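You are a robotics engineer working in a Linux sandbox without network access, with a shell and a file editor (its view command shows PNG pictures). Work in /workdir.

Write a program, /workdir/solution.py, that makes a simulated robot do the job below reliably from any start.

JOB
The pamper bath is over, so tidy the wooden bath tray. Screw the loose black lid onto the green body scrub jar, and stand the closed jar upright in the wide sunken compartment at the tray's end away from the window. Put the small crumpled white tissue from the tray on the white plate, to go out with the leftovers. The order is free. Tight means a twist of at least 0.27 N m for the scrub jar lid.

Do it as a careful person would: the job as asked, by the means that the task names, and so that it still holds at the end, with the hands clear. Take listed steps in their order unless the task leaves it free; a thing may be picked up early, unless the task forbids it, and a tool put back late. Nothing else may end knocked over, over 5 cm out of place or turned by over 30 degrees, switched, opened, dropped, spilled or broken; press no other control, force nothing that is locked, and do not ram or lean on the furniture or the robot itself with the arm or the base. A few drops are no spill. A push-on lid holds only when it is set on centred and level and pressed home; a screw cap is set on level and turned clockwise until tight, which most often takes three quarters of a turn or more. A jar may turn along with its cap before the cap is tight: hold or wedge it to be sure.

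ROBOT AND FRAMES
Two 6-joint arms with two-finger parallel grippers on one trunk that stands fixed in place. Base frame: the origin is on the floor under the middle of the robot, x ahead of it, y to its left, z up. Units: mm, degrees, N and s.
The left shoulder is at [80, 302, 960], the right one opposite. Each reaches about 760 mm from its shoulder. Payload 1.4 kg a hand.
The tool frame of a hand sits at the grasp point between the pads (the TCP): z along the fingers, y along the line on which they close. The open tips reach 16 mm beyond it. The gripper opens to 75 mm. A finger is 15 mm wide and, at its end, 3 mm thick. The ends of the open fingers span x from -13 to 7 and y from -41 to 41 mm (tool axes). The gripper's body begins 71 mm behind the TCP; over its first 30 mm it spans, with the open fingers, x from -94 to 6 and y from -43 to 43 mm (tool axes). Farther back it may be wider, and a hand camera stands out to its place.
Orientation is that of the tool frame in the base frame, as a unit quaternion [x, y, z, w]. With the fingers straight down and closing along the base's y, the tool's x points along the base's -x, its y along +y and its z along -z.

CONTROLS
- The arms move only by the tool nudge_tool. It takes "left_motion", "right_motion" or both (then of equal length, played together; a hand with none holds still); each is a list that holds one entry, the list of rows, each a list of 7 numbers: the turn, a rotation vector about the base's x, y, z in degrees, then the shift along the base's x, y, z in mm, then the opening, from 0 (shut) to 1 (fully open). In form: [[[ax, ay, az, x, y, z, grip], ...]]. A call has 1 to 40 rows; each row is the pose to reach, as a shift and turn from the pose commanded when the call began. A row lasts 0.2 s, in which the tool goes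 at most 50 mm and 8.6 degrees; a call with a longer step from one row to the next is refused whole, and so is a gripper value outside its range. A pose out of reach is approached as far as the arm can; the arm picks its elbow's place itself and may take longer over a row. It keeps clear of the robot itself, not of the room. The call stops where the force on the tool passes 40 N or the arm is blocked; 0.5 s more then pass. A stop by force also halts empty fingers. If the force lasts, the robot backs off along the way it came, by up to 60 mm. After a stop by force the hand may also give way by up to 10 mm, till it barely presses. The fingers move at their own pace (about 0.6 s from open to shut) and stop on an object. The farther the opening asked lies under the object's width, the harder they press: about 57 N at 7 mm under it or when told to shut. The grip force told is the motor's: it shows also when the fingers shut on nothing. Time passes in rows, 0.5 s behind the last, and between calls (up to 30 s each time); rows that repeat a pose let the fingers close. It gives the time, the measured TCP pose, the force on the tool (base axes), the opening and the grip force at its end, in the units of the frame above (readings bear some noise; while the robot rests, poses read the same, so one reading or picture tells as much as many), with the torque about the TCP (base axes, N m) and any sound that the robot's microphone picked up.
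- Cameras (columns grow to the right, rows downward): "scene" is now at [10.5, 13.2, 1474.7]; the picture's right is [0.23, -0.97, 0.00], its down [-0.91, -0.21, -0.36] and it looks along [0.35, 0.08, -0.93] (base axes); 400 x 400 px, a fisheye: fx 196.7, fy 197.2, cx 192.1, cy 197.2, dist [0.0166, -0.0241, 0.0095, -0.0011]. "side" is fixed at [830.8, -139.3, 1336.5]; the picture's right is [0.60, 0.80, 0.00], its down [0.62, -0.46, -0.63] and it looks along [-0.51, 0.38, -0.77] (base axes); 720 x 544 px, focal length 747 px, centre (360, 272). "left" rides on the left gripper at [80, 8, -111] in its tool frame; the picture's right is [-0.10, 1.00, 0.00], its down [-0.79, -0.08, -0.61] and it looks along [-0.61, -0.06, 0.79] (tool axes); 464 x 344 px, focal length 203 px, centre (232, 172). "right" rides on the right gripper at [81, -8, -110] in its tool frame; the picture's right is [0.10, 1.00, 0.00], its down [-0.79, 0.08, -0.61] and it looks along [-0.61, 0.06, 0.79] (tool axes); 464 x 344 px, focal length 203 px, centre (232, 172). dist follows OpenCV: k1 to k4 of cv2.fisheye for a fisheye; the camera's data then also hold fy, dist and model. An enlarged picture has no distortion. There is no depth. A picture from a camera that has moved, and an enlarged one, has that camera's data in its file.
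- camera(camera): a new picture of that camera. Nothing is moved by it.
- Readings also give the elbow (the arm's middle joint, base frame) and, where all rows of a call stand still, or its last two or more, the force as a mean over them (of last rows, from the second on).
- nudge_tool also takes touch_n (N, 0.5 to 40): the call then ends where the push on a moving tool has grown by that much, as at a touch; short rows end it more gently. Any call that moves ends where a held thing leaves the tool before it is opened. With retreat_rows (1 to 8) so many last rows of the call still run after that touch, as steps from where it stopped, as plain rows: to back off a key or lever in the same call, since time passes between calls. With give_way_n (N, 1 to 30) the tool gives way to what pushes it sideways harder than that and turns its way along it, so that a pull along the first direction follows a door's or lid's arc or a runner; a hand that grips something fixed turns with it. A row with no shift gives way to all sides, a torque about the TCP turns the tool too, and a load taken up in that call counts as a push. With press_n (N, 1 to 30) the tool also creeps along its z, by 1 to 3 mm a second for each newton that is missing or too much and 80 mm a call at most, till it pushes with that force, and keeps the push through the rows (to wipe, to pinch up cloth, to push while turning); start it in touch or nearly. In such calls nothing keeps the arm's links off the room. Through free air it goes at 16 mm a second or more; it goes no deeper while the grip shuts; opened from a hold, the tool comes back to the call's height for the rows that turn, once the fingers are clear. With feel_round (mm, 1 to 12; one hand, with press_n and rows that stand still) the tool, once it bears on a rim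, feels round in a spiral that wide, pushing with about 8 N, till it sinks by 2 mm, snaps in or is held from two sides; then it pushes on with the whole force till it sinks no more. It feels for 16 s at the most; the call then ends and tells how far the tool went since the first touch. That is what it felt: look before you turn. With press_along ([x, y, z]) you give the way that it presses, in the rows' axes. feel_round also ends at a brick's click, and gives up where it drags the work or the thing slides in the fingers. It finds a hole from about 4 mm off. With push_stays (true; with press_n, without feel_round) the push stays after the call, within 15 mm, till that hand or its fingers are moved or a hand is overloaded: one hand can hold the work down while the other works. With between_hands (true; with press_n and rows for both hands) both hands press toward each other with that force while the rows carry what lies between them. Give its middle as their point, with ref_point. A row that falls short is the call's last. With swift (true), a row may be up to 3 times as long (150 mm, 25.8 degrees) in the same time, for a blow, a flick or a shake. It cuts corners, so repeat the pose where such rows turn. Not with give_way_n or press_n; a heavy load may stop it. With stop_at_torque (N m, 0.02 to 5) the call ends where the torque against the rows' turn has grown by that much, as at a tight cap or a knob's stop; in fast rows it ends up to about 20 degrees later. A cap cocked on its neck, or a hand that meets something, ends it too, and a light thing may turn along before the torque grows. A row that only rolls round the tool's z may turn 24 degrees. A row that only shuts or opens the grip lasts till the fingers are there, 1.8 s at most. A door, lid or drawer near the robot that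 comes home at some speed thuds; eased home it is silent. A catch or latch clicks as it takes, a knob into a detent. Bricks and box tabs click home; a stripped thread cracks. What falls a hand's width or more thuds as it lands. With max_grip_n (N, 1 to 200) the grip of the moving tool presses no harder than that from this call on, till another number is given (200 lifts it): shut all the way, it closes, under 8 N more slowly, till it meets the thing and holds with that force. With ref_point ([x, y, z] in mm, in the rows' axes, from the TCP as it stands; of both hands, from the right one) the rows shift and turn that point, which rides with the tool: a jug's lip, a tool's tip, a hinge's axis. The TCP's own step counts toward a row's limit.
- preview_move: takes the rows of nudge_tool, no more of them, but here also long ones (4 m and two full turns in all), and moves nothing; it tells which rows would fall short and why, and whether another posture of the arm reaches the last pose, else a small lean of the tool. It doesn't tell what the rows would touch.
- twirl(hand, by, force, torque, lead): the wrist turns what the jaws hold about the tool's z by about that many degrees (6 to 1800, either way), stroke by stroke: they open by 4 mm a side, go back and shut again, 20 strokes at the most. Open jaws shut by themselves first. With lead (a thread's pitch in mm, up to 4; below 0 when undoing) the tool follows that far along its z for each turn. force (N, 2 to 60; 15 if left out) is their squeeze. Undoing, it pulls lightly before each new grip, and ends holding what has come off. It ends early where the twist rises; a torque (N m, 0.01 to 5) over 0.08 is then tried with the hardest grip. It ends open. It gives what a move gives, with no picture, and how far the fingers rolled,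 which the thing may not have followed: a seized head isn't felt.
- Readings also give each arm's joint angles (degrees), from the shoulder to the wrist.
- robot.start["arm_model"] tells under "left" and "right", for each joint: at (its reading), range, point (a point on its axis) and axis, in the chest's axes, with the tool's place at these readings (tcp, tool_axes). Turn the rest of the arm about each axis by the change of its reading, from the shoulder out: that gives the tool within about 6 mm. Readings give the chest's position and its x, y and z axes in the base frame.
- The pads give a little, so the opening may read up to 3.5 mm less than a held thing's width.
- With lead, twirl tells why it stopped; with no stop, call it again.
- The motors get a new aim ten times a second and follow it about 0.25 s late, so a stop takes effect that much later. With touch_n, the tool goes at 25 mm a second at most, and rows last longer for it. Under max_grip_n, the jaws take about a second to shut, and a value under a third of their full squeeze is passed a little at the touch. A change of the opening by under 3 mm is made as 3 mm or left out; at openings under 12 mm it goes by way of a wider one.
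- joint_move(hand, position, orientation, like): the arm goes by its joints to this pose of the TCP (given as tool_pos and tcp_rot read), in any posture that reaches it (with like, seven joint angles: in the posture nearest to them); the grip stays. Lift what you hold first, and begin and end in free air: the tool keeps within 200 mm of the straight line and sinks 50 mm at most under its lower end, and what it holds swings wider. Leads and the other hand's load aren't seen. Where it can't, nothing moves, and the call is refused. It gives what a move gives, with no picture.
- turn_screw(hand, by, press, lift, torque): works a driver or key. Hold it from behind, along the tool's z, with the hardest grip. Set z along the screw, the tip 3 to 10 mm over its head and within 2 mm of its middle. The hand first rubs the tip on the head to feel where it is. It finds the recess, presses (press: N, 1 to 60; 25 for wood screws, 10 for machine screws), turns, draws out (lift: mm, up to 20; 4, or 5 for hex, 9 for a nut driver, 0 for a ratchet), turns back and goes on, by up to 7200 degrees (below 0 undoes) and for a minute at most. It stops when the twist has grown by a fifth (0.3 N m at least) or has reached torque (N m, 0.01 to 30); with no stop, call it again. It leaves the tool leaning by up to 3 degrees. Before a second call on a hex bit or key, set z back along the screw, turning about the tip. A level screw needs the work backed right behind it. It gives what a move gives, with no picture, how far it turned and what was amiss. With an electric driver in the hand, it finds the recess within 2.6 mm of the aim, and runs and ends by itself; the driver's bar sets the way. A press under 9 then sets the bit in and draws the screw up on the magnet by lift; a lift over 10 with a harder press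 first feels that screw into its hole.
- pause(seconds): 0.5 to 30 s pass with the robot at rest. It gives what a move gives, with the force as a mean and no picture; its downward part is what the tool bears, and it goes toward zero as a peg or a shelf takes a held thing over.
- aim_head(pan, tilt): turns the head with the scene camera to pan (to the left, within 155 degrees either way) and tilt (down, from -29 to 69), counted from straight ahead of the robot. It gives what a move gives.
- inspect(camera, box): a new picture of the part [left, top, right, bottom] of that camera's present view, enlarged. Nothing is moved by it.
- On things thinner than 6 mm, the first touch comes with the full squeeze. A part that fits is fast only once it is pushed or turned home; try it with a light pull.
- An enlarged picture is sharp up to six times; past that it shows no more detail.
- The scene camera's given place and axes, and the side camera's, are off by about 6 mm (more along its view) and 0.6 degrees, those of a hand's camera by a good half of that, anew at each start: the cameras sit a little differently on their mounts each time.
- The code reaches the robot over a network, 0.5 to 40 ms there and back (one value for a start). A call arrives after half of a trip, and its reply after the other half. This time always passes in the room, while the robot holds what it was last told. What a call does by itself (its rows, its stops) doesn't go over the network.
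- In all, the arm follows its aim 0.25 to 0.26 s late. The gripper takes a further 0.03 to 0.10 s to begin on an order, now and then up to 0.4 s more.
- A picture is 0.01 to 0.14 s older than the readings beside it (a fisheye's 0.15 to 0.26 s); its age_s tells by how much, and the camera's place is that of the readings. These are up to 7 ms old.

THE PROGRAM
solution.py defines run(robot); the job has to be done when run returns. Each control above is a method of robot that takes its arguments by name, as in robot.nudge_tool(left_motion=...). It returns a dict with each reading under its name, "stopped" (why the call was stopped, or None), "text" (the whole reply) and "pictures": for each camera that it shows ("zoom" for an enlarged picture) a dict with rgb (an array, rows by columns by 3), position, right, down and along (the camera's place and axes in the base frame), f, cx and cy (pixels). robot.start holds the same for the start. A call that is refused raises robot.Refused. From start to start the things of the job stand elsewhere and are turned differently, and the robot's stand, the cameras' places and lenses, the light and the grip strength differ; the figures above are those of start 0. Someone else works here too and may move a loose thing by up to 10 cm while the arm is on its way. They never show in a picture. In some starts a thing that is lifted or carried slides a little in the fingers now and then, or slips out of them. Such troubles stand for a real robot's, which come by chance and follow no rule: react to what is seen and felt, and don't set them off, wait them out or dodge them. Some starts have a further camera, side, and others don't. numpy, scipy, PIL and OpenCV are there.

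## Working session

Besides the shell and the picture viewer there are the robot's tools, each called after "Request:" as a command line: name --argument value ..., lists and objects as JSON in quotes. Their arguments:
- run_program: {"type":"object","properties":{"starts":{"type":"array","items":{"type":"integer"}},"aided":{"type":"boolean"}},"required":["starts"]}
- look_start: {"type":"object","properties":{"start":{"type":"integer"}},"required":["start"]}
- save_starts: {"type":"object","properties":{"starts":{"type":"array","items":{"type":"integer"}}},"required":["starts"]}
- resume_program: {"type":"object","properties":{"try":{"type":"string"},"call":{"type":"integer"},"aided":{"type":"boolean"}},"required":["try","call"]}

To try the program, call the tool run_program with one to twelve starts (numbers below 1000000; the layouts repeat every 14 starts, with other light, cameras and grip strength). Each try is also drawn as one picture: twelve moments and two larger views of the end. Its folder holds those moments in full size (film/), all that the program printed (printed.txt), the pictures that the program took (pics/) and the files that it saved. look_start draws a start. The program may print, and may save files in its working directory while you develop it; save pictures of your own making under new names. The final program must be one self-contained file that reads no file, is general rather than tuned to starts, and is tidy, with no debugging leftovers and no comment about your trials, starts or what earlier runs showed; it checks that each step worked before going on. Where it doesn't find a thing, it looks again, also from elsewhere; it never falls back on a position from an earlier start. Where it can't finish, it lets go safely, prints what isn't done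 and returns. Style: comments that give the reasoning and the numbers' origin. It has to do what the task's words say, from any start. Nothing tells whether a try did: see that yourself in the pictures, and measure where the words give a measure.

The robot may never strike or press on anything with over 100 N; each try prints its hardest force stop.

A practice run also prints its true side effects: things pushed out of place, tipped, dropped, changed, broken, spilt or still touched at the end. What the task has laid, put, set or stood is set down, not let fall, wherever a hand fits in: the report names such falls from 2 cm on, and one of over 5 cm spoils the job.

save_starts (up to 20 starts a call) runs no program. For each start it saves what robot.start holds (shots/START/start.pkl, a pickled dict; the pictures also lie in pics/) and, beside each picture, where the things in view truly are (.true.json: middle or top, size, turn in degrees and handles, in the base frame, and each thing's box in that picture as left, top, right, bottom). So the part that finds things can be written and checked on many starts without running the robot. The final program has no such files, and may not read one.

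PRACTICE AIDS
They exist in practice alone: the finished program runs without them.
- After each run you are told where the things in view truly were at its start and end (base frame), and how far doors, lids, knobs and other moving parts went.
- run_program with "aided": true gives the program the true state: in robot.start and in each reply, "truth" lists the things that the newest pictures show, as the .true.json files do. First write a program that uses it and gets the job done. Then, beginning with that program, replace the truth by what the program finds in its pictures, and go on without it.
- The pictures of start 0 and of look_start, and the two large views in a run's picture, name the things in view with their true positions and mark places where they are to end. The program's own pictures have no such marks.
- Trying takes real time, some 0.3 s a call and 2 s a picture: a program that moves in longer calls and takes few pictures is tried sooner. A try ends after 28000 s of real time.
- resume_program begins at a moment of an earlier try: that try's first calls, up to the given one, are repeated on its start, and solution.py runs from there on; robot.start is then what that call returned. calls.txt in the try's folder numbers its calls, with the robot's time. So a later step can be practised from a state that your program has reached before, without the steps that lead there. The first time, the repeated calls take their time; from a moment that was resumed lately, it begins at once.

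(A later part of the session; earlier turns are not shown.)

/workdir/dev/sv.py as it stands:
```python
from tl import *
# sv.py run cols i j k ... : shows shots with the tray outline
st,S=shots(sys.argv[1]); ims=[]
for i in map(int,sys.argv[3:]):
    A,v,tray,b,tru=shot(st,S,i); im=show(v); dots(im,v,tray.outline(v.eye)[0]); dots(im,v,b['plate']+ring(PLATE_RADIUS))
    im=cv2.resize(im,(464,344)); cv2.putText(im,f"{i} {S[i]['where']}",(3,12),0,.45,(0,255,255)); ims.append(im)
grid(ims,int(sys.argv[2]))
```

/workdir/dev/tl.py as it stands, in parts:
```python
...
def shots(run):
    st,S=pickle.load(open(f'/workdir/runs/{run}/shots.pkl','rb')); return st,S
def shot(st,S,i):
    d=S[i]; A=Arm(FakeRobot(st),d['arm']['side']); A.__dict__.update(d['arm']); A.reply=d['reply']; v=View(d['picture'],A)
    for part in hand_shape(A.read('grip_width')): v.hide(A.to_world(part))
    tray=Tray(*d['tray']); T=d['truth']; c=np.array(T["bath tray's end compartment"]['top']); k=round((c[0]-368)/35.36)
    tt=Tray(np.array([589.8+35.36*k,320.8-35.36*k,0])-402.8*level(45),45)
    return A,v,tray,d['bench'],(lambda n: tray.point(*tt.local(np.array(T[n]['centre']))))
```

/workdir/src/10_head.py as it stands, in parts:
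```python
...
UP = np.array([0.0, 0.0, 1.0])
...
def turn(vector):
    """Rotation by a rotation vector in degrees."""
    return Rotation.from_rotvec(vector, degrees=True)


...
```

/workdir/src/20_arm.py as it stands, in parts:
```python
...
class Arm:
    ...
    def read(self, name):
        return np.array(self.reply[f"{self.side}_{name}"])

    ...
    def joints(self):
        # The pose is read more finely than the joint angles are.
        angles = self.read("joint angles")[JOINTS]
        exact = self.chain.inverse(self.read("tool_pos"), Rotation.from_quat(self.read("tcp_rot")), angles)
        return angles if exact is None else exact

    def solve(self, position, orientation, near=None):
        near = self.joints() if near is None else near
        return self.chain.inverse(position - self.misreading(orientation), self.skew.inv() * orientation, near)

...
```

```bash
cd /workdir && grep "corr" runs/026_start34/printed.txt | cut -c1-120; cd dev; python3 - <<'E'
from tl import *
st,S=shots('026_start34')
for i in range(len(S)):
    A,v,tray,b,tru=shot(st,S,i); print(i,A.joints(),A.command-A.joints(),A.bias,A.read('ft_force'))
print(A.chain.limits.T)
st,S=shots('026_start0'); A,v,tray,b,tru=shot(st,S,17); piv=b['jar']; q=A.joints()
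for d in range(0,220,30):
    R=turn(-d*UP); q=A.solve(piv+R.apply(A.position-piv),R*A.orientation,q); print(d,q)
E
python3 sv.py 026_start34 3 5 6 7
```

```text
     corr [-4.6 -3.2  2.9] [-8.6  2.8  3.1] skew [-4.6 -3.2  2.9] m0.97
     corr [ 0.7 -0.  -0. ] [-0.6 -2.3 -0.1] skew [-3.9 -3.2  2.9] m0.94
     corr [ 0.  -0.1 -0.1] [0.7 0.8 0.1] skew [-3.9 -3.3  2.8] m0.91
     corr [-0.4  1.   0.6] [-8.4  1.2 -1.5] skew [-4.2 -2.4  3.5] m0.88
0 [ 25.2  68.7  43.4  62.1  88.1 -19.1] [ 0.3  1.5 -0.7  0.9 -0.1 -0.4] [ 0.   0.4 -0.3  0.4  0.1 -0. ] [ 3.2 -2.   0.9]
1 [ 22.7  69.7  57.6  53.3  91.  -24.9] [-0.2 -0.9 -0.1  0.   0.4 -0.3] [-0.  -0.1 -0.2  0.2  0.1 -0.1] [ 0.3 -0.4 -1. ]
2 [ 22.7  69.7  57.6  53.3  91.  -24.9] [-0.2 -0.9 -0.1  0.   0.4 -0.3] [-0.  -0.1 -0.2  0.2  0.1 -0.1] [ 0.3 -0.4 -1. ]
3 [ 22.2  71.7  57.9  50.7  90.4 -25.2] [-0.1  0.3  0.7 -0.7 -0.2 -0.5] [ 0.  -0.3  0.2 -0.2  0.1 -0.1] [-1.2  0.2  1. ]
4 [ 22.2  71.7  57.9  50.7  90.4 -25.2] [-0.1  0.3  0.7 -0.7 -0.2 -0.5] [ 0.  -0.3  0.2 -0.2  0.1 -0.1] [-1.2  0.2  1. ]
5 [ 22.3  72.1  58.6  50.7  90.2 -25.5] [ 0.2 -2.2 -0.2  0.5  0.6 -0.2] [ 0.  -0.9 -0.2  0.1  0.2 -0.1] [-1.7  1.5 -4.1]
6 [ 36.7  83.4  33.   63.4  90.1 -11. ] [ 0.1 -0.5  0.5  0.   0.8  0.3] [-0.  -1.1  0.4 -0.1  0.3 -0. ] [ 4.5 -1.9 -1.6]
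7 [ 36.6  94.8  18.9  65.9  91.2 -11.9] [ 0.1  0.8 -4.   3.3  0.2 -0.2] [-0.   0.1 -2.5  2.5  0.2 -0. ] [ 4.4 -2.7 -3.7]
[[-148.  -88.    2.  -88.    2. -118.]
 [ 173.  118.  175.   88.  178.  118.]]
0 [32.3 55.8 98.3 30.4 98.9 93.3]
30 [ 32.4  54.7 100.9  22.7  97.9  63.2]
60 [ 32.6  53.9 103.   16.6  94.   33.4]
90 [ 32.6  53.4 104.2  13.6  88.1   4.1]
120 [ 32.6  53.4 104.2  14.5  82.  -25.3]
150 [ 32.6  53.8 102.9  19.3  77.  -55.5]
180 [ 32.4  54.7 100.6  26.7  74.7 -86.4]
210 [  32.3   55.9   97.9   34.6   75.8 -117.5]
```

View /workdir/v.png

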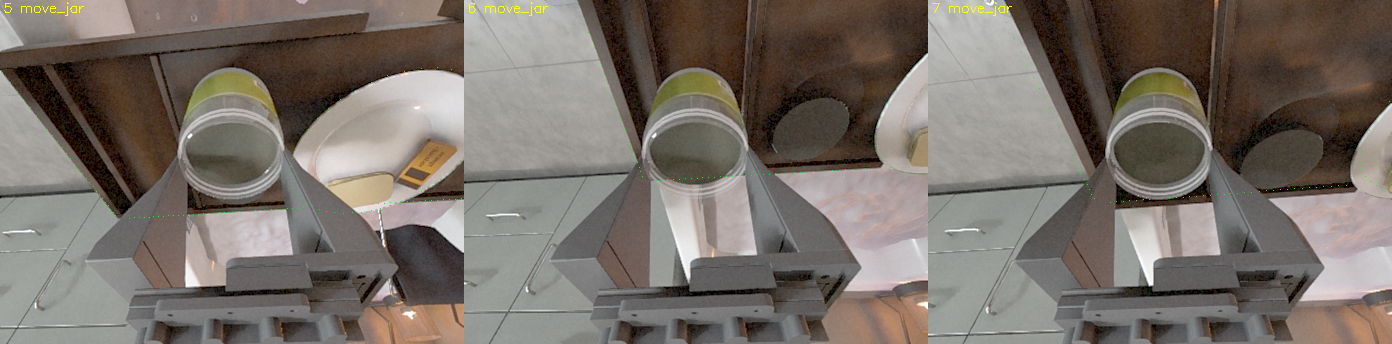

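```bash
cd /workdir && ls -la . src dev && wc -l src/*.py && cat src/10_head.py src/20_arm.py
```

```text
.:
total 6416
drwxr-xr-x  9 agent agent    4096 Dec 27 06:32 .
drwxr-xr-x 22 root  root     4096 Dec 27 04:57 ..
drwxr-xr-x  2 agent agent    4096 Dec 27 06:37 __pycache__
-rwxr-xr-x  1 agent agent     271 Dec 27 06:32 build
drwxr-xr-x  2 agent agent    4096 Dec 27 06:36 dev
-rw-r--r--  1 agent agent 5137963 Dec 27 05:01 m_scene.png
-rwxr-xr-x  1 agent agent      76 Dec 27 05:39 mk
-rw-r--r--  1 agent agent     666 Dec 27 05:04 mont.py
drwxr-xr-x  2 agent agent    4096 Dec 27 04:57 pics
drwxr-xr-x 40 agent agent    4096 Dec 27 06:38 runs
drwxr-xr-x 22 agent agent    4096 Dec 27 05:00 shots
-rw-r--r--  1 agent agent   43375 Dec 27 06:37 solution.py
drwxr-xr-x  2 agent agent    4096 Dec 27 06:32 src
drwxr-xr-x  3 agent agent    4096 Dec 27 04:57 start0
-rw-r--r--  1 agent agent     844 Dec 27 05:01 tools_truth.py
-rw-r--r--  1 agent agent  788283 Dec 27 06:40 v.png
-rw-r--r--  1 agent agent  531036 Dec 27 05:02 v2.png

dev:
total 392
drwxr-xr-x 2 agent agent   4096 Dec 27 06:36 .
drwxr-xr-x 9 agent agent   4096 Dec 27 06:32 ..
-rw-r--r-- 1 agent agent   2780 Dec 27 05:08 a2.py
-rw-r--r-- 1 agent agent    752 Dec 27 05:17 a5.py
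-rw-r--r-- 1 agent agent   3513 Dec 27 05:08 an.py
-rw-r--r-- 1 agent agent   2798 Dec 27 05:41 arm2.py
-rw-r--r-- 1 agent agent  19748 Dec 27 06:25 ba.pkl
-rw-r--r-- 1 agent agent  19748 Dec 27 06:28 ba2.pkl
-rw-r--r-- 1 agent agent   4441 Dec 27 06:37 dbg.py
-rw-r--r-- 1 agent agent    559 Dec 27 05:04 e1.py
-rw-r--r-- 1 agent agent   1036 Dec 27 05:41 e10.py
-rw-r--r-- 1 agent agent   1340 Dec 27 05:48 e11.py
-rw-r--r-- 1 agent agent    885 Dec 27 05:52 e12.py
-rw-r--r-- 1 agent agent    677 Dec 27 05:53 e13.py
-rw-r--r-- 1 agent agent    318 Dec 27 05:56 e14.py
-rw-r--r-- 1 agent agent    443 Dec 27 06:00 e15.py
-rw-r--r-- 1 agent agent   1769 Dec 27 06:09 e16.py
-rw-r--r-- 1 agent agent    812 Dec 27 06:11 e17.py
-rw-r--r-- 1 agent agent   2506 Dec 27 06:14 e18.py
-rw-r--r-- 1 agent agent    891 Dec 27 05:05 e2.py
-rw-r--r-- 1 agent agent    314 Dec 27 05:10 e3.py
-rw-r--r-- 1 agent agent    752 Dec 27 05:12 e4.py
-rw-r--r-- 1 agent agent   1061 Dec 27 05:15 e5.py
-rw-r--r-- 1 agent agent   1055 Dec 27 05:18 e6.py
-rw-r--r-- 1 agent agent    634 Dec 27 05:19 e7.py
-rw-r--r-- 1 agent agent    445 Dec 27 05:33 e8.py
-rw-r--r-- 1 agent agent   1635 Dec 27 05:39 e9.py
-rw-r--r-- 1 agent agent 165524 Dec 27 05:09 err.pkl
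-rw-r--r-- 1 agent agent   4801 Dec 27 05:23 lib.py
-rw-r--r-- 1 agent agent    443 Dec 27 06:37 r1.py
-rw-r--r-- 1 agent agent   6406 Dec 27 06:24 reg.pkl
-rw-r--r-- 1 agent agent   1388 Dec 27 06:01 shape.py
-rw-r--r-- 1 agent agent    405 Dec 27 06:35 sv.py
-rw-r--r-- 1 agent agent    407 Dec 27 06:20 t1.py
-rw-r--r-- 1 agent agent    524 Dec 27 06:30 t10.py
-rw-r--r-- 1 agent agent    853 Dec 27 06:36 t11.py
-rw-r--r-- 1 agent agent   2340 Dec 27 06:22 t2.py
-rw-r--r-- 1 agent agent    720 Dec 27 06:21 t3.py
-rw-r--r-- 1 agent agent   1525 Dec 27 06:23 t4.py
-rw-r--r-- 1 agent agent    800 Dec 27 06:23 t5.py
-rw-r--r-- 1 agent agent   3296 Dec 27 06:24 t6.py
-rw-r--r-- 1 agent agent   1448 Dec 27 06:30 t7.py
-rw-r--r-- 1 agent agent   1664 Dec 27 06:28 t8.py
-rw-r--r-- 1 agent agent   4004 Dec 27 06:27 t9.py
-rw-r--r-- 1 agent agent   1931 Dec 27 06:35 tl.py
-rw-r--r-- 1 agent agent    420 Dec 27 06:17 v1.py
-rw-r--r-- 1 agent agent    449 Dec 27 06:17 v2.py

src:
total 60
drwxr-xr-x 2 agent agent 4096 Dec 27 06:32 .
drwxr-xr-x 9 agent agent 4096 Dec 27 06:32 ..
-rw-r--r-- 1 agent agent  968 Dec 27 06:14 10_head.py
-rw-r--r-- 1 agent agent 9650 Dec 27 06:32 20_arm.py
-rw-r--r-- 1 agent agent 6469 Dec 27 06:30 30_view.py
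-rw-r--r-- 1 agent agent 9088 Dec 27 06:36 40_things.py
-rw-r--r-- 1 agent agent 7265 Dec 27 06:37 50_bench.py
-rw-r--r-- 1 agent agent 5051 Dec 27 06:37 60_jar.py
   35 src/10_head.py
  193 src/20_arm.py
  126 src/30_view.py
  192 src/40_things.py
  151 src/50_bench.py
  112 src/60_jar.py
  809 total
"""Tidy the bath tray: close the scrub jar, stand it in the end compartment, put the tissue on the plate."""
import cv2
import numpy as np
from scipy.optimize import least_squares
from scipy.spatial.transform import Rotation

UP = np.array([0.0, 0.0, 1.0])


class Trouble(Exception):
    """A step did not work out."""


def level(heading):
    """Horizontal unit vector at this azimuth."""
    return np.array([np.cos(np.radians(heading)), np.sin(np.radians(heading)), 0.0])


def azimuth(vector):
    return np.degrees(np.arctan2(vector[1], vector[0]))


def turn(vector):
    """Rotation by a rotation vector in degrees."""
    return Rotation.from_rotvec(vector, degrees=True)


def attitude(heading, lean):
    """Tool orientation with its camera facing `heading` and the fingers swung `lean` from straight down that way."""
    return turn(heading * UP) * turn([0, 180 - lean, 0])


def at_height(point, z):
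    return np.array([point[0], point[1], z], float)


# ---------------------------------------------------------------- arms

JOINTS = [0, 1, 3, 4, 5, 6]                       # the model's third joint is fixed
STIFFNESS = np.radians([80, 80, 80, 10, 10, 10])  # N m per degree that a joint lies off its command
PLAY = np.array([0.18, 0.75, 0.27, 0.25, 0.3, 0.3])  # degrees by which friction makes a moving joint trail
WRIST_TO_TCP = np.array([45.0, 0.0, 200.0])       # in tool axes; an error of angle swings the TCP on this lever


class Chain:
    """Kinematics of one arm, from the robot's own model."""

    def __init__(self, model, chest):
        self.at = np.array(model["at"])[JOINTS]
        self.limits = np.array(model["range"])[JOINTS]
        self.points = np.array(model["point"])[JOINTS] + chest
        axes = np.array(model["axis"])[JOINTS]
        self.axes = axes / np.linalg.norm(axes, axis=1)[:, None]
        self.tcp = np.array(model["tcp"]) + chest
        self.tool = Rotation.from_matrix(np.array(model["tool_axes"]).T)

    def forward(self, joints):
        """Tool position, orientation and Jacobian (per radian, in metres)."""
        rot, shift, points, axes = np.eye(3), np.zeros(3), [], []
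        for point, axis, angle in zip(self.points, self.axes, np.radians(joints - self.at)):
            points.append(rot @ point + shift)
            axes.append(rot @ axis)
            step = cv2.Rodrigues(axis * angle)[0]
            shift = shift + rot @ (point - step @ point)
            rot = rot @ step
        tcp = rot @ self.tcp + shift
        jacobian = np.hstack([np.cross(axes, tcp - np.array(points)) / 1000, axes]).T
        return tcp, Rotation.from_matrix(rot) * self.tool, jacobian

    def inverse(self, position, orientation, near):
        """The joints closest to `near` that reach the pose, or None."""
        joints = np.array(near, float)
        for _ in range(50):
            tcp, rot, jacobian = self.forward(joints)
            error = np.r_[(position - tcp) / 1000, (orientation * rot.inv()).as_rotvec()]
            if np.linalg.norm(error) < 1e-5:
                return joints
            step = np.linalg.solve(jacobian.T @ jacobian + 1e-6 * np.eye(6), jacobian.T @ error)
            joints += np.clip(np.degrees(step), -12, 12)
        return None

    def margin(self, joints):
        """Degrees left to the nearest joint limit."""
        if joints is None:
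            return -np.inf
        return min((joints - self.limits[:, 0]).min(), (self.limits[:, 1] - joints).min())


def eased(steps):
    """Fractions of a way, at most 1 / steps apart, that start and end softly: the arm overshoots a sudden stop."""
    count = int(np.ceil(steps)) + 3
    speed = np.minimum(1, np.minimum(np.arange(count) + 0.5, count - np.arange(count) - 0.5) / 3)
    return np.cumsum(speed) / speed.sum()


class Arm:
    """One arm, steered in true coordinates.

    Its readings are off by some millimetres and degrees, which the hand's camera measures (`skew`, `offset`).
    Its joints trail their command by friction and load, so the command is led by just that much.
    """

    def __init__(self, robot, side):
        self.robot, self.side, self.reply = robot, side, robot.start
        self.chain = Chain(robot.start["arm_model"][side], np.array(robot.start["chest position"]))
        self.skew, self.offset = Rotation.identity(), np.zeros(3)
        self.lens = self.to_tool(robot.start["pictures"][side]["position"])
        self.opening = 1.0
        self.command = self.joints()
        self.bias = np.zeros(6)       # steady lag of the joints, as under a carried weight
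        self.push = np.zeros(3)       # force that the tool is made to exert

    def read(self, name):
        return np.array(self.reply[f"{self.side}_{name}"])

    @property
    def position(self):
        return self.read("tool_pos") + self.misreading(self.orientation)

    @property
    def orientation(self):
        return self.skew * Rotation.from_quat(self.read("tcp_rot"))

    @property
    def heading(self):
        return azimuth(self.orientation.apply([0, 1, 0])) - 90

    def misreading(self, orientation):
        return self.offset + orientation.apply(WRIST_TO_TCP) - (self.skew.inv() * orientation).apply(WRIST_TO_TCP)

    def correct(self, rotation, shift):
        """Take note that the tool is truly turned and shifted by this much more than was thought."""
        position = self.position + shift
        self.skew = turn(rotation) * self.skew
        self.offset = self.offset + position - self.position

    def to_world(self, point):
        return self.position + self.orientation.apply(point)

    def to_tool(self, point):
        return self.orientation.inv().apply(point - self.position)

    def joints(self):
        # The pose is read more finely than the joint angles are.
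        angles = self.read("joint angles")[JOINTS]
        exact = self.chain.inverse(self.read("tool_pos"), Rotation.from_quat(self.read("tcp_rot")), angles)
        return angles if exact is None else exact

    def solve(self, position, orientation, near=None):
        near = self.joints() if near is None else near
        return self.chain.inverse(position - self.misreading(orientation), self.skew.inv() * orientation, near)

    def bend(self, joints, force):
        """Degrees by which the joints give way when the tool exerts this force."""
        return self.chain.forward(joints)[2][:3].T @ force / STIFFNESS

    def send(self, commands, **options):
        """Play joint commands as rows; a stop leaves the command where the force reading says it is."""
        for first in range(0, len(commands), 40):
            origin, frame, _ = self.chain.forward(self.command)
            rows = []
            for joints in commands[first:first + 40]:
                position, orientation, _ = self.chain.forward(joints)
                rotation = (orientation * frame.inv()).as_rotvec(degrees=True)
                rows.append([float(x) for x in (*rotation, *(position - origin), self.opening)])
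            self.reply = self.robot.nudge_tool(**{f"{self.side}_motion": [rows]}, **options)
            self.command = joints
            if self.reply["stopped"]:
                now = self.joints()
                wrench = np.r_[self.read("ft_force"), self.read("ft_torque")]
                self.command = now - self.chain.forward(now)[2].T @ wrench / STIFFNESS
                self.bias, self.push = np.zeros(6), np.zeros(3)
                raise Trouble(f"the {self.side} arm was stopped: {self.reply['stopped']}")

    def follow(self, poses, push=0.0, touching=False):
        """Pass through the poses, one a row, while the downward push fades over to `push` newtons."""
        joints = self.joints()
        lag = self.command - joints - self.bias - self.bend(joints, self.push)
        play = np.clip(lag, -PLAY, PLAY)
        excess, commands, travel = lag - play, [], np.zeros(6)
        for i, (position, orientation) in enumerate(poses):
            ahead = self.solve(position, orientation, joints)
            if self.chain.margin(ahead) < 0.5 or np.abs(ahead - joints).max() > 25:
                raise Trouble(f"the {self.side} arm does not reach {position.round()}")
            step, joints = ahead - joints, ahead
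            # The lead swings over quickly when a joint reverses; `travel` is its way since then.
            play = np.clip(play + 8 * step, -PLAY, PLAY)
            travel = np.where(step * travel < 0, 0, travel) + step
            share = min(1.0, (i + 1) / min(len(poses), 5))
            force = self.push + (-push * UP - self.push) * share
            commands.append(joints + self.bias + play + excess * (1 - share) + self.bend(joints, force))
        self.push = -push * UP
        self.send(commands + commands[-1:])
        if not push and not touching:
            # Only joints that were really sliding tell their steady lag; the others may just be stuck.
            miss = joints - self.joints()
            self.bias = np.clip(self.bias + miss * np.where(np.abs(travel) > 0.3, 0.6, 0.3), -2.5, 2.5)

    def go(self, position, orientation=None, speed=30.0, **options):
        """Go straight to a pose, at up to `speed` mm a row."""
        start, frame = self.position, self.orientation
        way = np.asarray(position) - start
        swing = np.zeros(3) if orientation is None else (orientation * frame.inv()).as_rotvec(degrees=True)
        steps = max(np.linalg.norm(way) / speed, np.linalg.norm(swing) / 6.5)
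        self.follow([(start + way * s, turn(swing * s) * frame) for s in eased(steps)], **options)

    def sweep(self, pivot, degrees, pace=6.0, **options):
        """Turn the tool about the upright through `pivot`, by `pace` degrees a row."""
        arm, frame = self.position - pivot, self.orientation
        swings = [turn(degrees * share * UP) for share in eased(abs(degrees) / pace)]
        self.follow([(pivot + swing.apply(arm), swing * frame) for swing in swings], **options)

    def settle(self, position, orientation=None, within=1.5, speed=8.0, tries=4):
        """Go to a pose in free air and correct until the reading agrees; returns what error is left."""
        orientation = self.orientation if orientation is None else orientation
        for _ in range(tries):
            self.go(position, orientation, speed)
            if np.linalg.norm(self.position - position) < within:
                break
        return np.linalg.norm(self.position - position)

    def jaws(self, opening, **options):
        self.opening = opening
        self.send([self.command] * 2, **options)

    def rest(self):
        self.reply = self.robot.pause(seconds=0.5)
```

```bash
cd /workdir && cat src/30_view.py src/40_things.py
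```

```text
# ---------------------------------------------------------------- pictures

def ring(radius, z=0.0, count=48):
    """Points of a level circle round the origin, anticlockwise from above."""
    angles = np.linspace(0, 2 * np.pi, count, endpoint=False)
    return np.c_[radius * np.cos(angles), radius * np.sin(angles), np.full(count, z)]


def drum(radius, bottom, top):
    return np.vstack([ring(radius, bottom, 24), ring(radius, top, 24)])


def lattice(spans, step):
    """Offsets `step` apart that fill +-spans."""
    ticks = [np.arange(-(span // step), span // step + 1) * step for span in spans]
    return np.stack(np.meshgrid(*ticks), -1).reshape(-1, len(spans))


def hand_shape(width):
    """Corners of the gripper's convex parts in tool axes: the two fingers and the body."""
    finger = np.array([[7, 0, 16], [-10, 0, 11], [7, 3, 16], [7, 0, -70], [7, 26, -66], [-90, 0, -70], [-90, 26, -66]])
    fingers = [(finger + [0, width / 2, 0]) * [1, sign, 1] for sign in (-1, 1)]
    body = np.array([[x, y, z] for x in (-94, 12) for y in (-60, 60) for z in (-64, -105)])
    return fingers + [body]


class View:
    """A picture together with the true place of its camera."""

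    def __init__(self, picture, arm=None):
        self.rgb = picture["rgb"].astype(np.float32)
        self.f = picture["f"]
        self.middle = np.array([picture["cx"], picture["cy"]]) - 0.5   # the stated centre counts from the pixel's corner
        self.axes = np.array([picture[name] for name in ("right", "down", "along")], float)
        self.eye = np.array(picture["position"], float)
        # Wood has next to no blue in it, so everything else stands out best in that channel.
        self.blue = cv2.GaussianBlur(np.sqrt(self.rgb[..., 2] + 3), (0, 0), 0.8)
        self.smooth = cv2.GaussianBlur(self.rgb, (0, 0), 1.2)
        self.clear = np.ones(self.blue.shape, np.float32)
        if arm:
            self.axes, self.eye = arm.skew.apply(self.axes), arm.to_world(arm.lens)

    def project(self, points):
        local = (points - self.eye) @ self.axes.T
        return self.middle + self.f * local[..., :2] / np.maximum(local[..., 2:], 5.0)

    def ground(self, pixel, z):
        """The point at height z that shows at this pixel."""
        ray = np.r_[(pixel - self.middle) / self.f, 1] @ self.axes
        return self.eye + ray * (z - self.eye[2]) / ray[2]

    def gap(self, place, step):
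        """How far to either side of an edge to compare, in mm: the search's step, or the blur if that is more."""
        return max(step, 1.5 * np.linalg.norm(place - self.eye) / self.f)

    def hide(self, corners):
        """Ignore what lies behind this convex body."""
        hull = cv2.convexHull(np.clip(self.project(corners), -5000, 5000).astype(np.int32))
        cv2.fillConvexPoly(self.clear, hull, 0)
        cv2.polylines(self.clear, [hull], True, 0, 5)

    def sample(self, image, pixels):
        """Image values at the pixels; nan where they are hidden or outside."""
        grid = pixels.reshape(-1, pixels.shape[-2], 2).astype(np.float32)
        values = cv2.remap(image, grid, None, cv2.INTER_LINEAR, borderMode=cv2.BORDER_REPLICATE)
        values[cv2.remap(self.clear, grid, None, cv2.INTER_NEAREST) == 0] = np.nan
        return values.reshape(pixels.shape[:-1] + image.shape[2:])

    def contrast(self, image, places, bright, dark, enough):
        """For each place, how well (-1 to 1) the `bright` points around it outshine their `dark` partners."""
        gain = self.sample(image, self.project(places[:, None] + bright))
        gain -= self.sample(image, self.project(places[:, None] + dark))
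        seen = np.isfinite(gain).sum(1)
        return np.nansum(np.tanh(gain / enough), 1) / np.maximum(seen, 0.6 * len(bright))

    def seek(self, score, guess, spans, step, finest):
        """The place within +-spans of the guess that scores best, by ever finer grids, and its score."""
        free = np.array(spans) > 0
        while True:
            places = guess + lattice(spans, step)
            scores = score(places, step)
            guess = places[scores.argmax()]
            if step <= finest:
                return guess, scores.max()
            spans, step = 1.5 * step * free, step / 2

    def edges(self, points, ahead, reach):
        """Look sideways from each point of an outline for the steepest rise to its left, as seen going `ahead`."""
        pixels = self.project(points)
        along = self.project(points + ahead) - pixels
        along /= np.linalg.norm(along, axis=1)[:, None] + 1e-9
        left = along[:, ::-1] * [1, -1]
        ticks = np.arange(-reach - 1.5, reach + 1.6, 0.5)
        across = pixels[:, None] + ticks[:, None] * left[:, None]
        profile = np.mean([self.sample(self.blue, across + k * along[:, None]) for k in (-1.5, 0, 1.5)], 0)
        rise = np.nan_to_num(profile[:, 4:] - profile[:, :-4])
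        best = rise[:, 1:-1].argmax(1) + 1
        before, peak, after = (rise[np.arange(len(best)), best + k] for k in (-1, 0, 1))
        nudge = np.clip(0.5 * (after - before) / (2 * peak - before - after + 1e-6), -1, 1)
        # Light bleeds a third of a pixel into the dark side of an edge.
        found = pixels + (ticks[best + 2] + 0.5 * nudge + 0.3)[:, None] * left
        return found, left, np.where(np.isfinite(profile[:, len(ticks) // 2]), peak, np.nan)

    def fit(self, outline, guess, spread, reach, faint=0.5):
        """Parameters that lay `outline(parameters)` on the picture's edges, and the share of it that then matches.

        The parameters are expected within `spread` of zero.
        """
        while True:
            found, left, strength = self.edges(*outline(guess), reach)
            used, blur = strength > faint, max(reach / 5, 0.5)

            def misses(parameters):
                return ((self.project(outline(parameters)[0]) - found) * left).sum(1)[used]

            def costs(parameters):
                # Wrong edges weigh little; neighbouring points err together, so each counts for a fraction.
                miss = misses(parameters) / blur
                return np.r_[0.6 * np.sign(miss) * np.sqrt(np.log1p(miss ** 2)), parameters / spread]

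            guess = least_squares(costs, guess, x_scale=spread, method="lm", max_nfev=25 * len(guess)).x
            if reach <= 2:
                return guess, (np.abs(misses(guess)) < 1).sum() / max(np.isfinite(strength).sum(), 20)
            reach = max(reach / 2, 2)


# ---------------------------------------------------------------- things

# Sizes and heights of the things, as measured on them.
DECK, FLOOR = 588.0, 570.0                 # the tray's top and the compartment's floor
RAIL, END_BAR, END_FOOT = 592.5, 595.2, 574.0   # the frame: top of its sides, top and foot of its end
TRAY_HALF = 117.4
SLOT = 88.0                                # middle of the wide compartment, from the tray's near end
PLATE_RADIUS, PLATE_RIM, PLATE_WELL = 97.4, 604.8, 593.0
JAR_RADIUS, JAR_HEIGHT = 37.0, 82.0
LABEL = (12.0, 53.0)                       # the green label's edges, above the jar's bottom
THREAD_RADIUS, THREAD_DEPTHS = 34.3, (4.0, 8.6)   # the two white rings of the neck, below the rim
LID_RADIUS, LID_HEIGHT = 37.4, 14.0
TISSUE_HEIGHT = 32.0
GLASS_FOOT = 35.0

# Outline of a finger as its camera sees it, in tool axes with y counted from the pad.
FINGER = np.array([[-25.4, 0, -14], [-9.3, 0, 10.5], [5.3, 0, 16], [6.4, 3, 16], [7, 7.8, -13.3], [7, 14.7, -30]])


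def circle(radius, z=0.0, count=48):
    """Points of a ring and the way on from each."""
    points = ring(radius, z, count)
    return points, np.cross(UP, points) / radius


def stroke(start, end, spacing):
    """Points along a line and the way on from each."""
    length = np.linalg.norm(end - start)
    count = max(int(length / spacing), 3)
    return start + np.outer(np.arange(count) + 0.5, end - start) / count, np.tile((end - start) / length, (count, 1))


def joined(pieces):
    return tuple(np.vstack(part) for part in zip(*pieces))


class Tray:
    """Places on the tray: `across` to the right of its middle line, `along` from its near end toward the window."""

    def __init__(self, end, heading):
        self.end, self.heading = at_height(end, 0), heading
        self.axes = np.array([level(heading - 90), level(heading), UP])

    def point(self, across, along, z):
        return self.end + np.array([across, along, z]) @ self.axes

    def local(self, point):
        return (point - self.end) @ self.axes.T

    def outline(self, eye, overhang=0.0):
        """The frame's outer edges, clockwise, but for sides whose wall shows to an eye more than `overhang` outside."""
        across, along, _ = self.local(eye)
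        lines = []
        if along > -overhang:
            end = END_BAR if along > 0 else END_FOOT
            lines.append(((TRAY_HALF - 8, 0, end), (8 - TRAY_HALF, 0, end)))
        for first, last in ((12, 296), (388, 560)):   # both rails are interrupted beside the plate
            if across > -TRAY_HALF - overhang:
                lines.append(((-TRAY_HALF, first, RAIL), (-TRAY_HALF, last, RAIL)))
            if across < TRAY_HALF + overhang:
                lines.append(((TRAY_HALF, last, RAIL), (TRAY_HALF, first, RAIL)))
        return joined(stroke(self.point(*a), self.point(*b), 8.0) for a, b in lines)


def find_lens(arm, view):
    """Where the camera really sits on the hand, from where the fingertips show; returns how well they matched."""
    points, ahead = joined(stroke(a, b, 2.5) for a, b in zip(FINGER, FINGER[1:]))
    points = points + [0, arm.read("grip_width") / 2, 0]
    points, ahead = (np.vstack([half, half * [1, -1, 1]]) for half in (points, ahead))
    points = arm.to_world(points)
    aside = np.cross(arm.orientation.apply(ahead), points - view.eye)
    aside /= np.linalg.norm(aside, axis=1)[:, None]
    image = cv2.GaussianBlur(np.sqrt(view.rgb + 3), (0, 0), 0.8)

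    def score(shifts, step):
        # The ground may be lighter or darker than the fingers, so any change of colour counts.
        moved, gap = points - arm.orientation.apply(shifts)[:, None], max(0.7 * step, 0.35) * aside
        change = view.sample(image, view.project(moved + gap)) - view.sample(image, view.project(moved - gap))
        return np.tanh(np.linalg.norm(np.nan_to_num(change), axis=-1) / 1.5).mean(1)

    shift, match = view.seek(score, np.zeros(3), (12, 12, 14), 2.0, 0.125)
    return arm.lens + shift, match


def find_tray(view):
    """The tray as the head sees it: a dark strip of known width whose one end points to the robot."""
    image = cv2.GaussianBlur(view.blue, (0, 0), 1.5)
    plan = np.array([(side, along) for side in (-1, 1) for along in range(25, 500, 40)]
                    + [(across, 0) for across in np.linspace(-0.8, 0.8, 12)], float)
    inside = np.c_[plan[:, 0] * (TRAY_HALF - 8), np.maximum(plan[:, 1], 8), np.zeros(len(plan))]
    outside = inside + np.where(plan[:, 1:] > 0, plan[:, :1] * [28, 0, 0], [0, -34, 0])
    middle, best = view.ground(np.array(view.blue.shape[::-1]) / 2, RAIL), (-1, None)
    for heading in range(-30, 121, 3):
        axes = Tray(middle, heading).axes
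        ends = middle + lattice((130, 200, 0), 10.0) @ axes - 330 * axes[1]
        scores = view.contrast(image, ends, outside @ axes, inside @ axes, 3.0)
        best = max(best, (scores.max(), Tray(ends[scores.argmax()], heading)), key=lambda pair: pair[0])
    rough = best[1]

    def moved(change):
        return Tray(rough.point(change[0], change[1], 0), rough.heading + change[2])

    points, ahead = rough.outline(view.eye, np.inf)

    def outline(change):
        swing = turn(change[2] * UP)
        return moved(change).end + swing.apply(points - rough.end), swing.apply(ahead)

    return moved(view.fit(outline, np.zeros(3), np.array([20, 20, 3.0]), 8)[0]), best[0]


def find_plate(view, guess, span):
    def score(places, step):
        gap = view.gap(guess, step)
        return view.contrast(view.blue, places, ring(PLATE_RADIUS - gap), ring(PLATE_RADIUS + gap), 4.0)

    return view.seek(score, at_height(guess, PLATE_RIM), (span, span, 0), 4.0, 0.25)


def find_lid(view, guess, span):
    """Middle of the loose lid's top. It is grey, and so both lighter in blue and less red than the wood."""
    tint = np.log((view.smooth[..., 2] + 6) / (view.smooth[..., 0] + 6))
    grey = np.where(view.smooth.mean(2) < 110, tint, -0.5)

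    def score(places, step):
        gap = view.gap(guess, step)
        inner, outer = ring(LID_RADIUS - gap), ring(LID_RADIUS + gap)
        edge = view.contrast(view.blue, places, inner, outer, 1.5)
        return edge if step < 2 else (edge + view.contrast(grey, places, 0.7 * inner, 1.2 * outer, 0.25)) / 2

    return view.seek(score, at_height(guess, DECK + LID_HEIGHT), (span, span, 0), 4.0, 0.25)


def find_label(view, guess, spans, axis=UP):
    """Middle of the jar's bottom, by the part of its green label that faces the camera."""
    red, green, blue = np.moveaxis(view.smooth + 8, -1, 0)
    # Cheese and candle light lack blue as well, but they are redder than green.
    image = np.clip(np.log(green / blue) - 4 * np.maximum(np.log(red / green) - 0.05, 0), 0, 0.8)

    def score(places, step):
        middle, gap = places.mean(0), view.gap(guess, step)
        front = view.eye - middle - axis * ((view.eye - middle) @ axis)
        limit = np.arccos(min(JAR_RADIUS / np.linalg.norm(front), 0.9))
        front /= np.linalg.norm(front)
        angles = np.linspace(-limit, limit, 16)[:, None]
        spokes = np.cos(angles) * front + np.sin(angles) * np.cross(axis, front)
        heights = np.linspace(LABEL[0] + 4, LABEL[1] - 4, 10)[:, None] * axis

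        def border(inward):
            arcs = [JAR_RADIUS * spokes[2:-2] + axis * z for z in (LABEL[0] + 2 * inward, LABEL[1] - 2 * inward)]
            return np.vstack(arcs + [(JAR_RADIUS - inward) * spoke + heights for spoke in spokes[[0, -1]]])

        return view.contrast(image, places, border(gap), border(-gap), 0.4)

    return view.seek(score, guess, spans, 4.0, 0.25)


def find_mouth(view, guess, spans):
    """Middle of the open jar's mouth, by the two white thread rings that frame the darker scrub."""
    rings = np.vstack([ring(THREAD_RADIUS, -depth) for depth in THREAD_DEPTHS])
    scrub = np.vstack([ring(THREAD_RADIUS - 9, -8)] * 2)

    def score(places, step):
        blur = 0.4 * step * view.f / np.linalg.norm(guess - view.eye)
        return view.contrast(cv2.GaussianBlur(view.blue, (0, 0), blur), places, rings, scrub, 6.0)

    return view.seek(score, guess, spans, 2.0, 0.25)


def find_tissue(view, guess, span):
    """The tissue's middle: a white lump with darker ground all round, unlike plate, soap and towel."""
    core = np.vstack([ring(3, 0, 8), ring(8, 0, 16)])
    around = np.vstack([ring(34, 0, 8), ring(27, 0, 16)])
    image = cv2.GaussianBlur(np.sqrt(view.rgb.min(2) + 3), (0, 0), 2.5 * view.f / np.linalg.norm(guess - view.eye))

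    def score(places, step):
        return view.contrast(image, places, core, around, 6.0)

    return view.seek(score, at_height(guess, DECK + TISSUE_HEIGHT / 2), (span, span, 0), 4.0, 1.0)


def find_glass(view, guess, span):
    """The wine glass, by the light edge of its foot."""
    edge = np.vstack([ring(GLASS_FOOT)] * 2)
    beside = np.vstack([ring(GLASS_FOOT - 5), ring(GLASS_FOOT + 5)])

    def score(places, step):
        return view.contrast(view.blue, places, edge, beside, 1.5)

    return view.seek(score, at_height(guess, DECK + 2), (span, span, 0), 2.0, 1.0)
```

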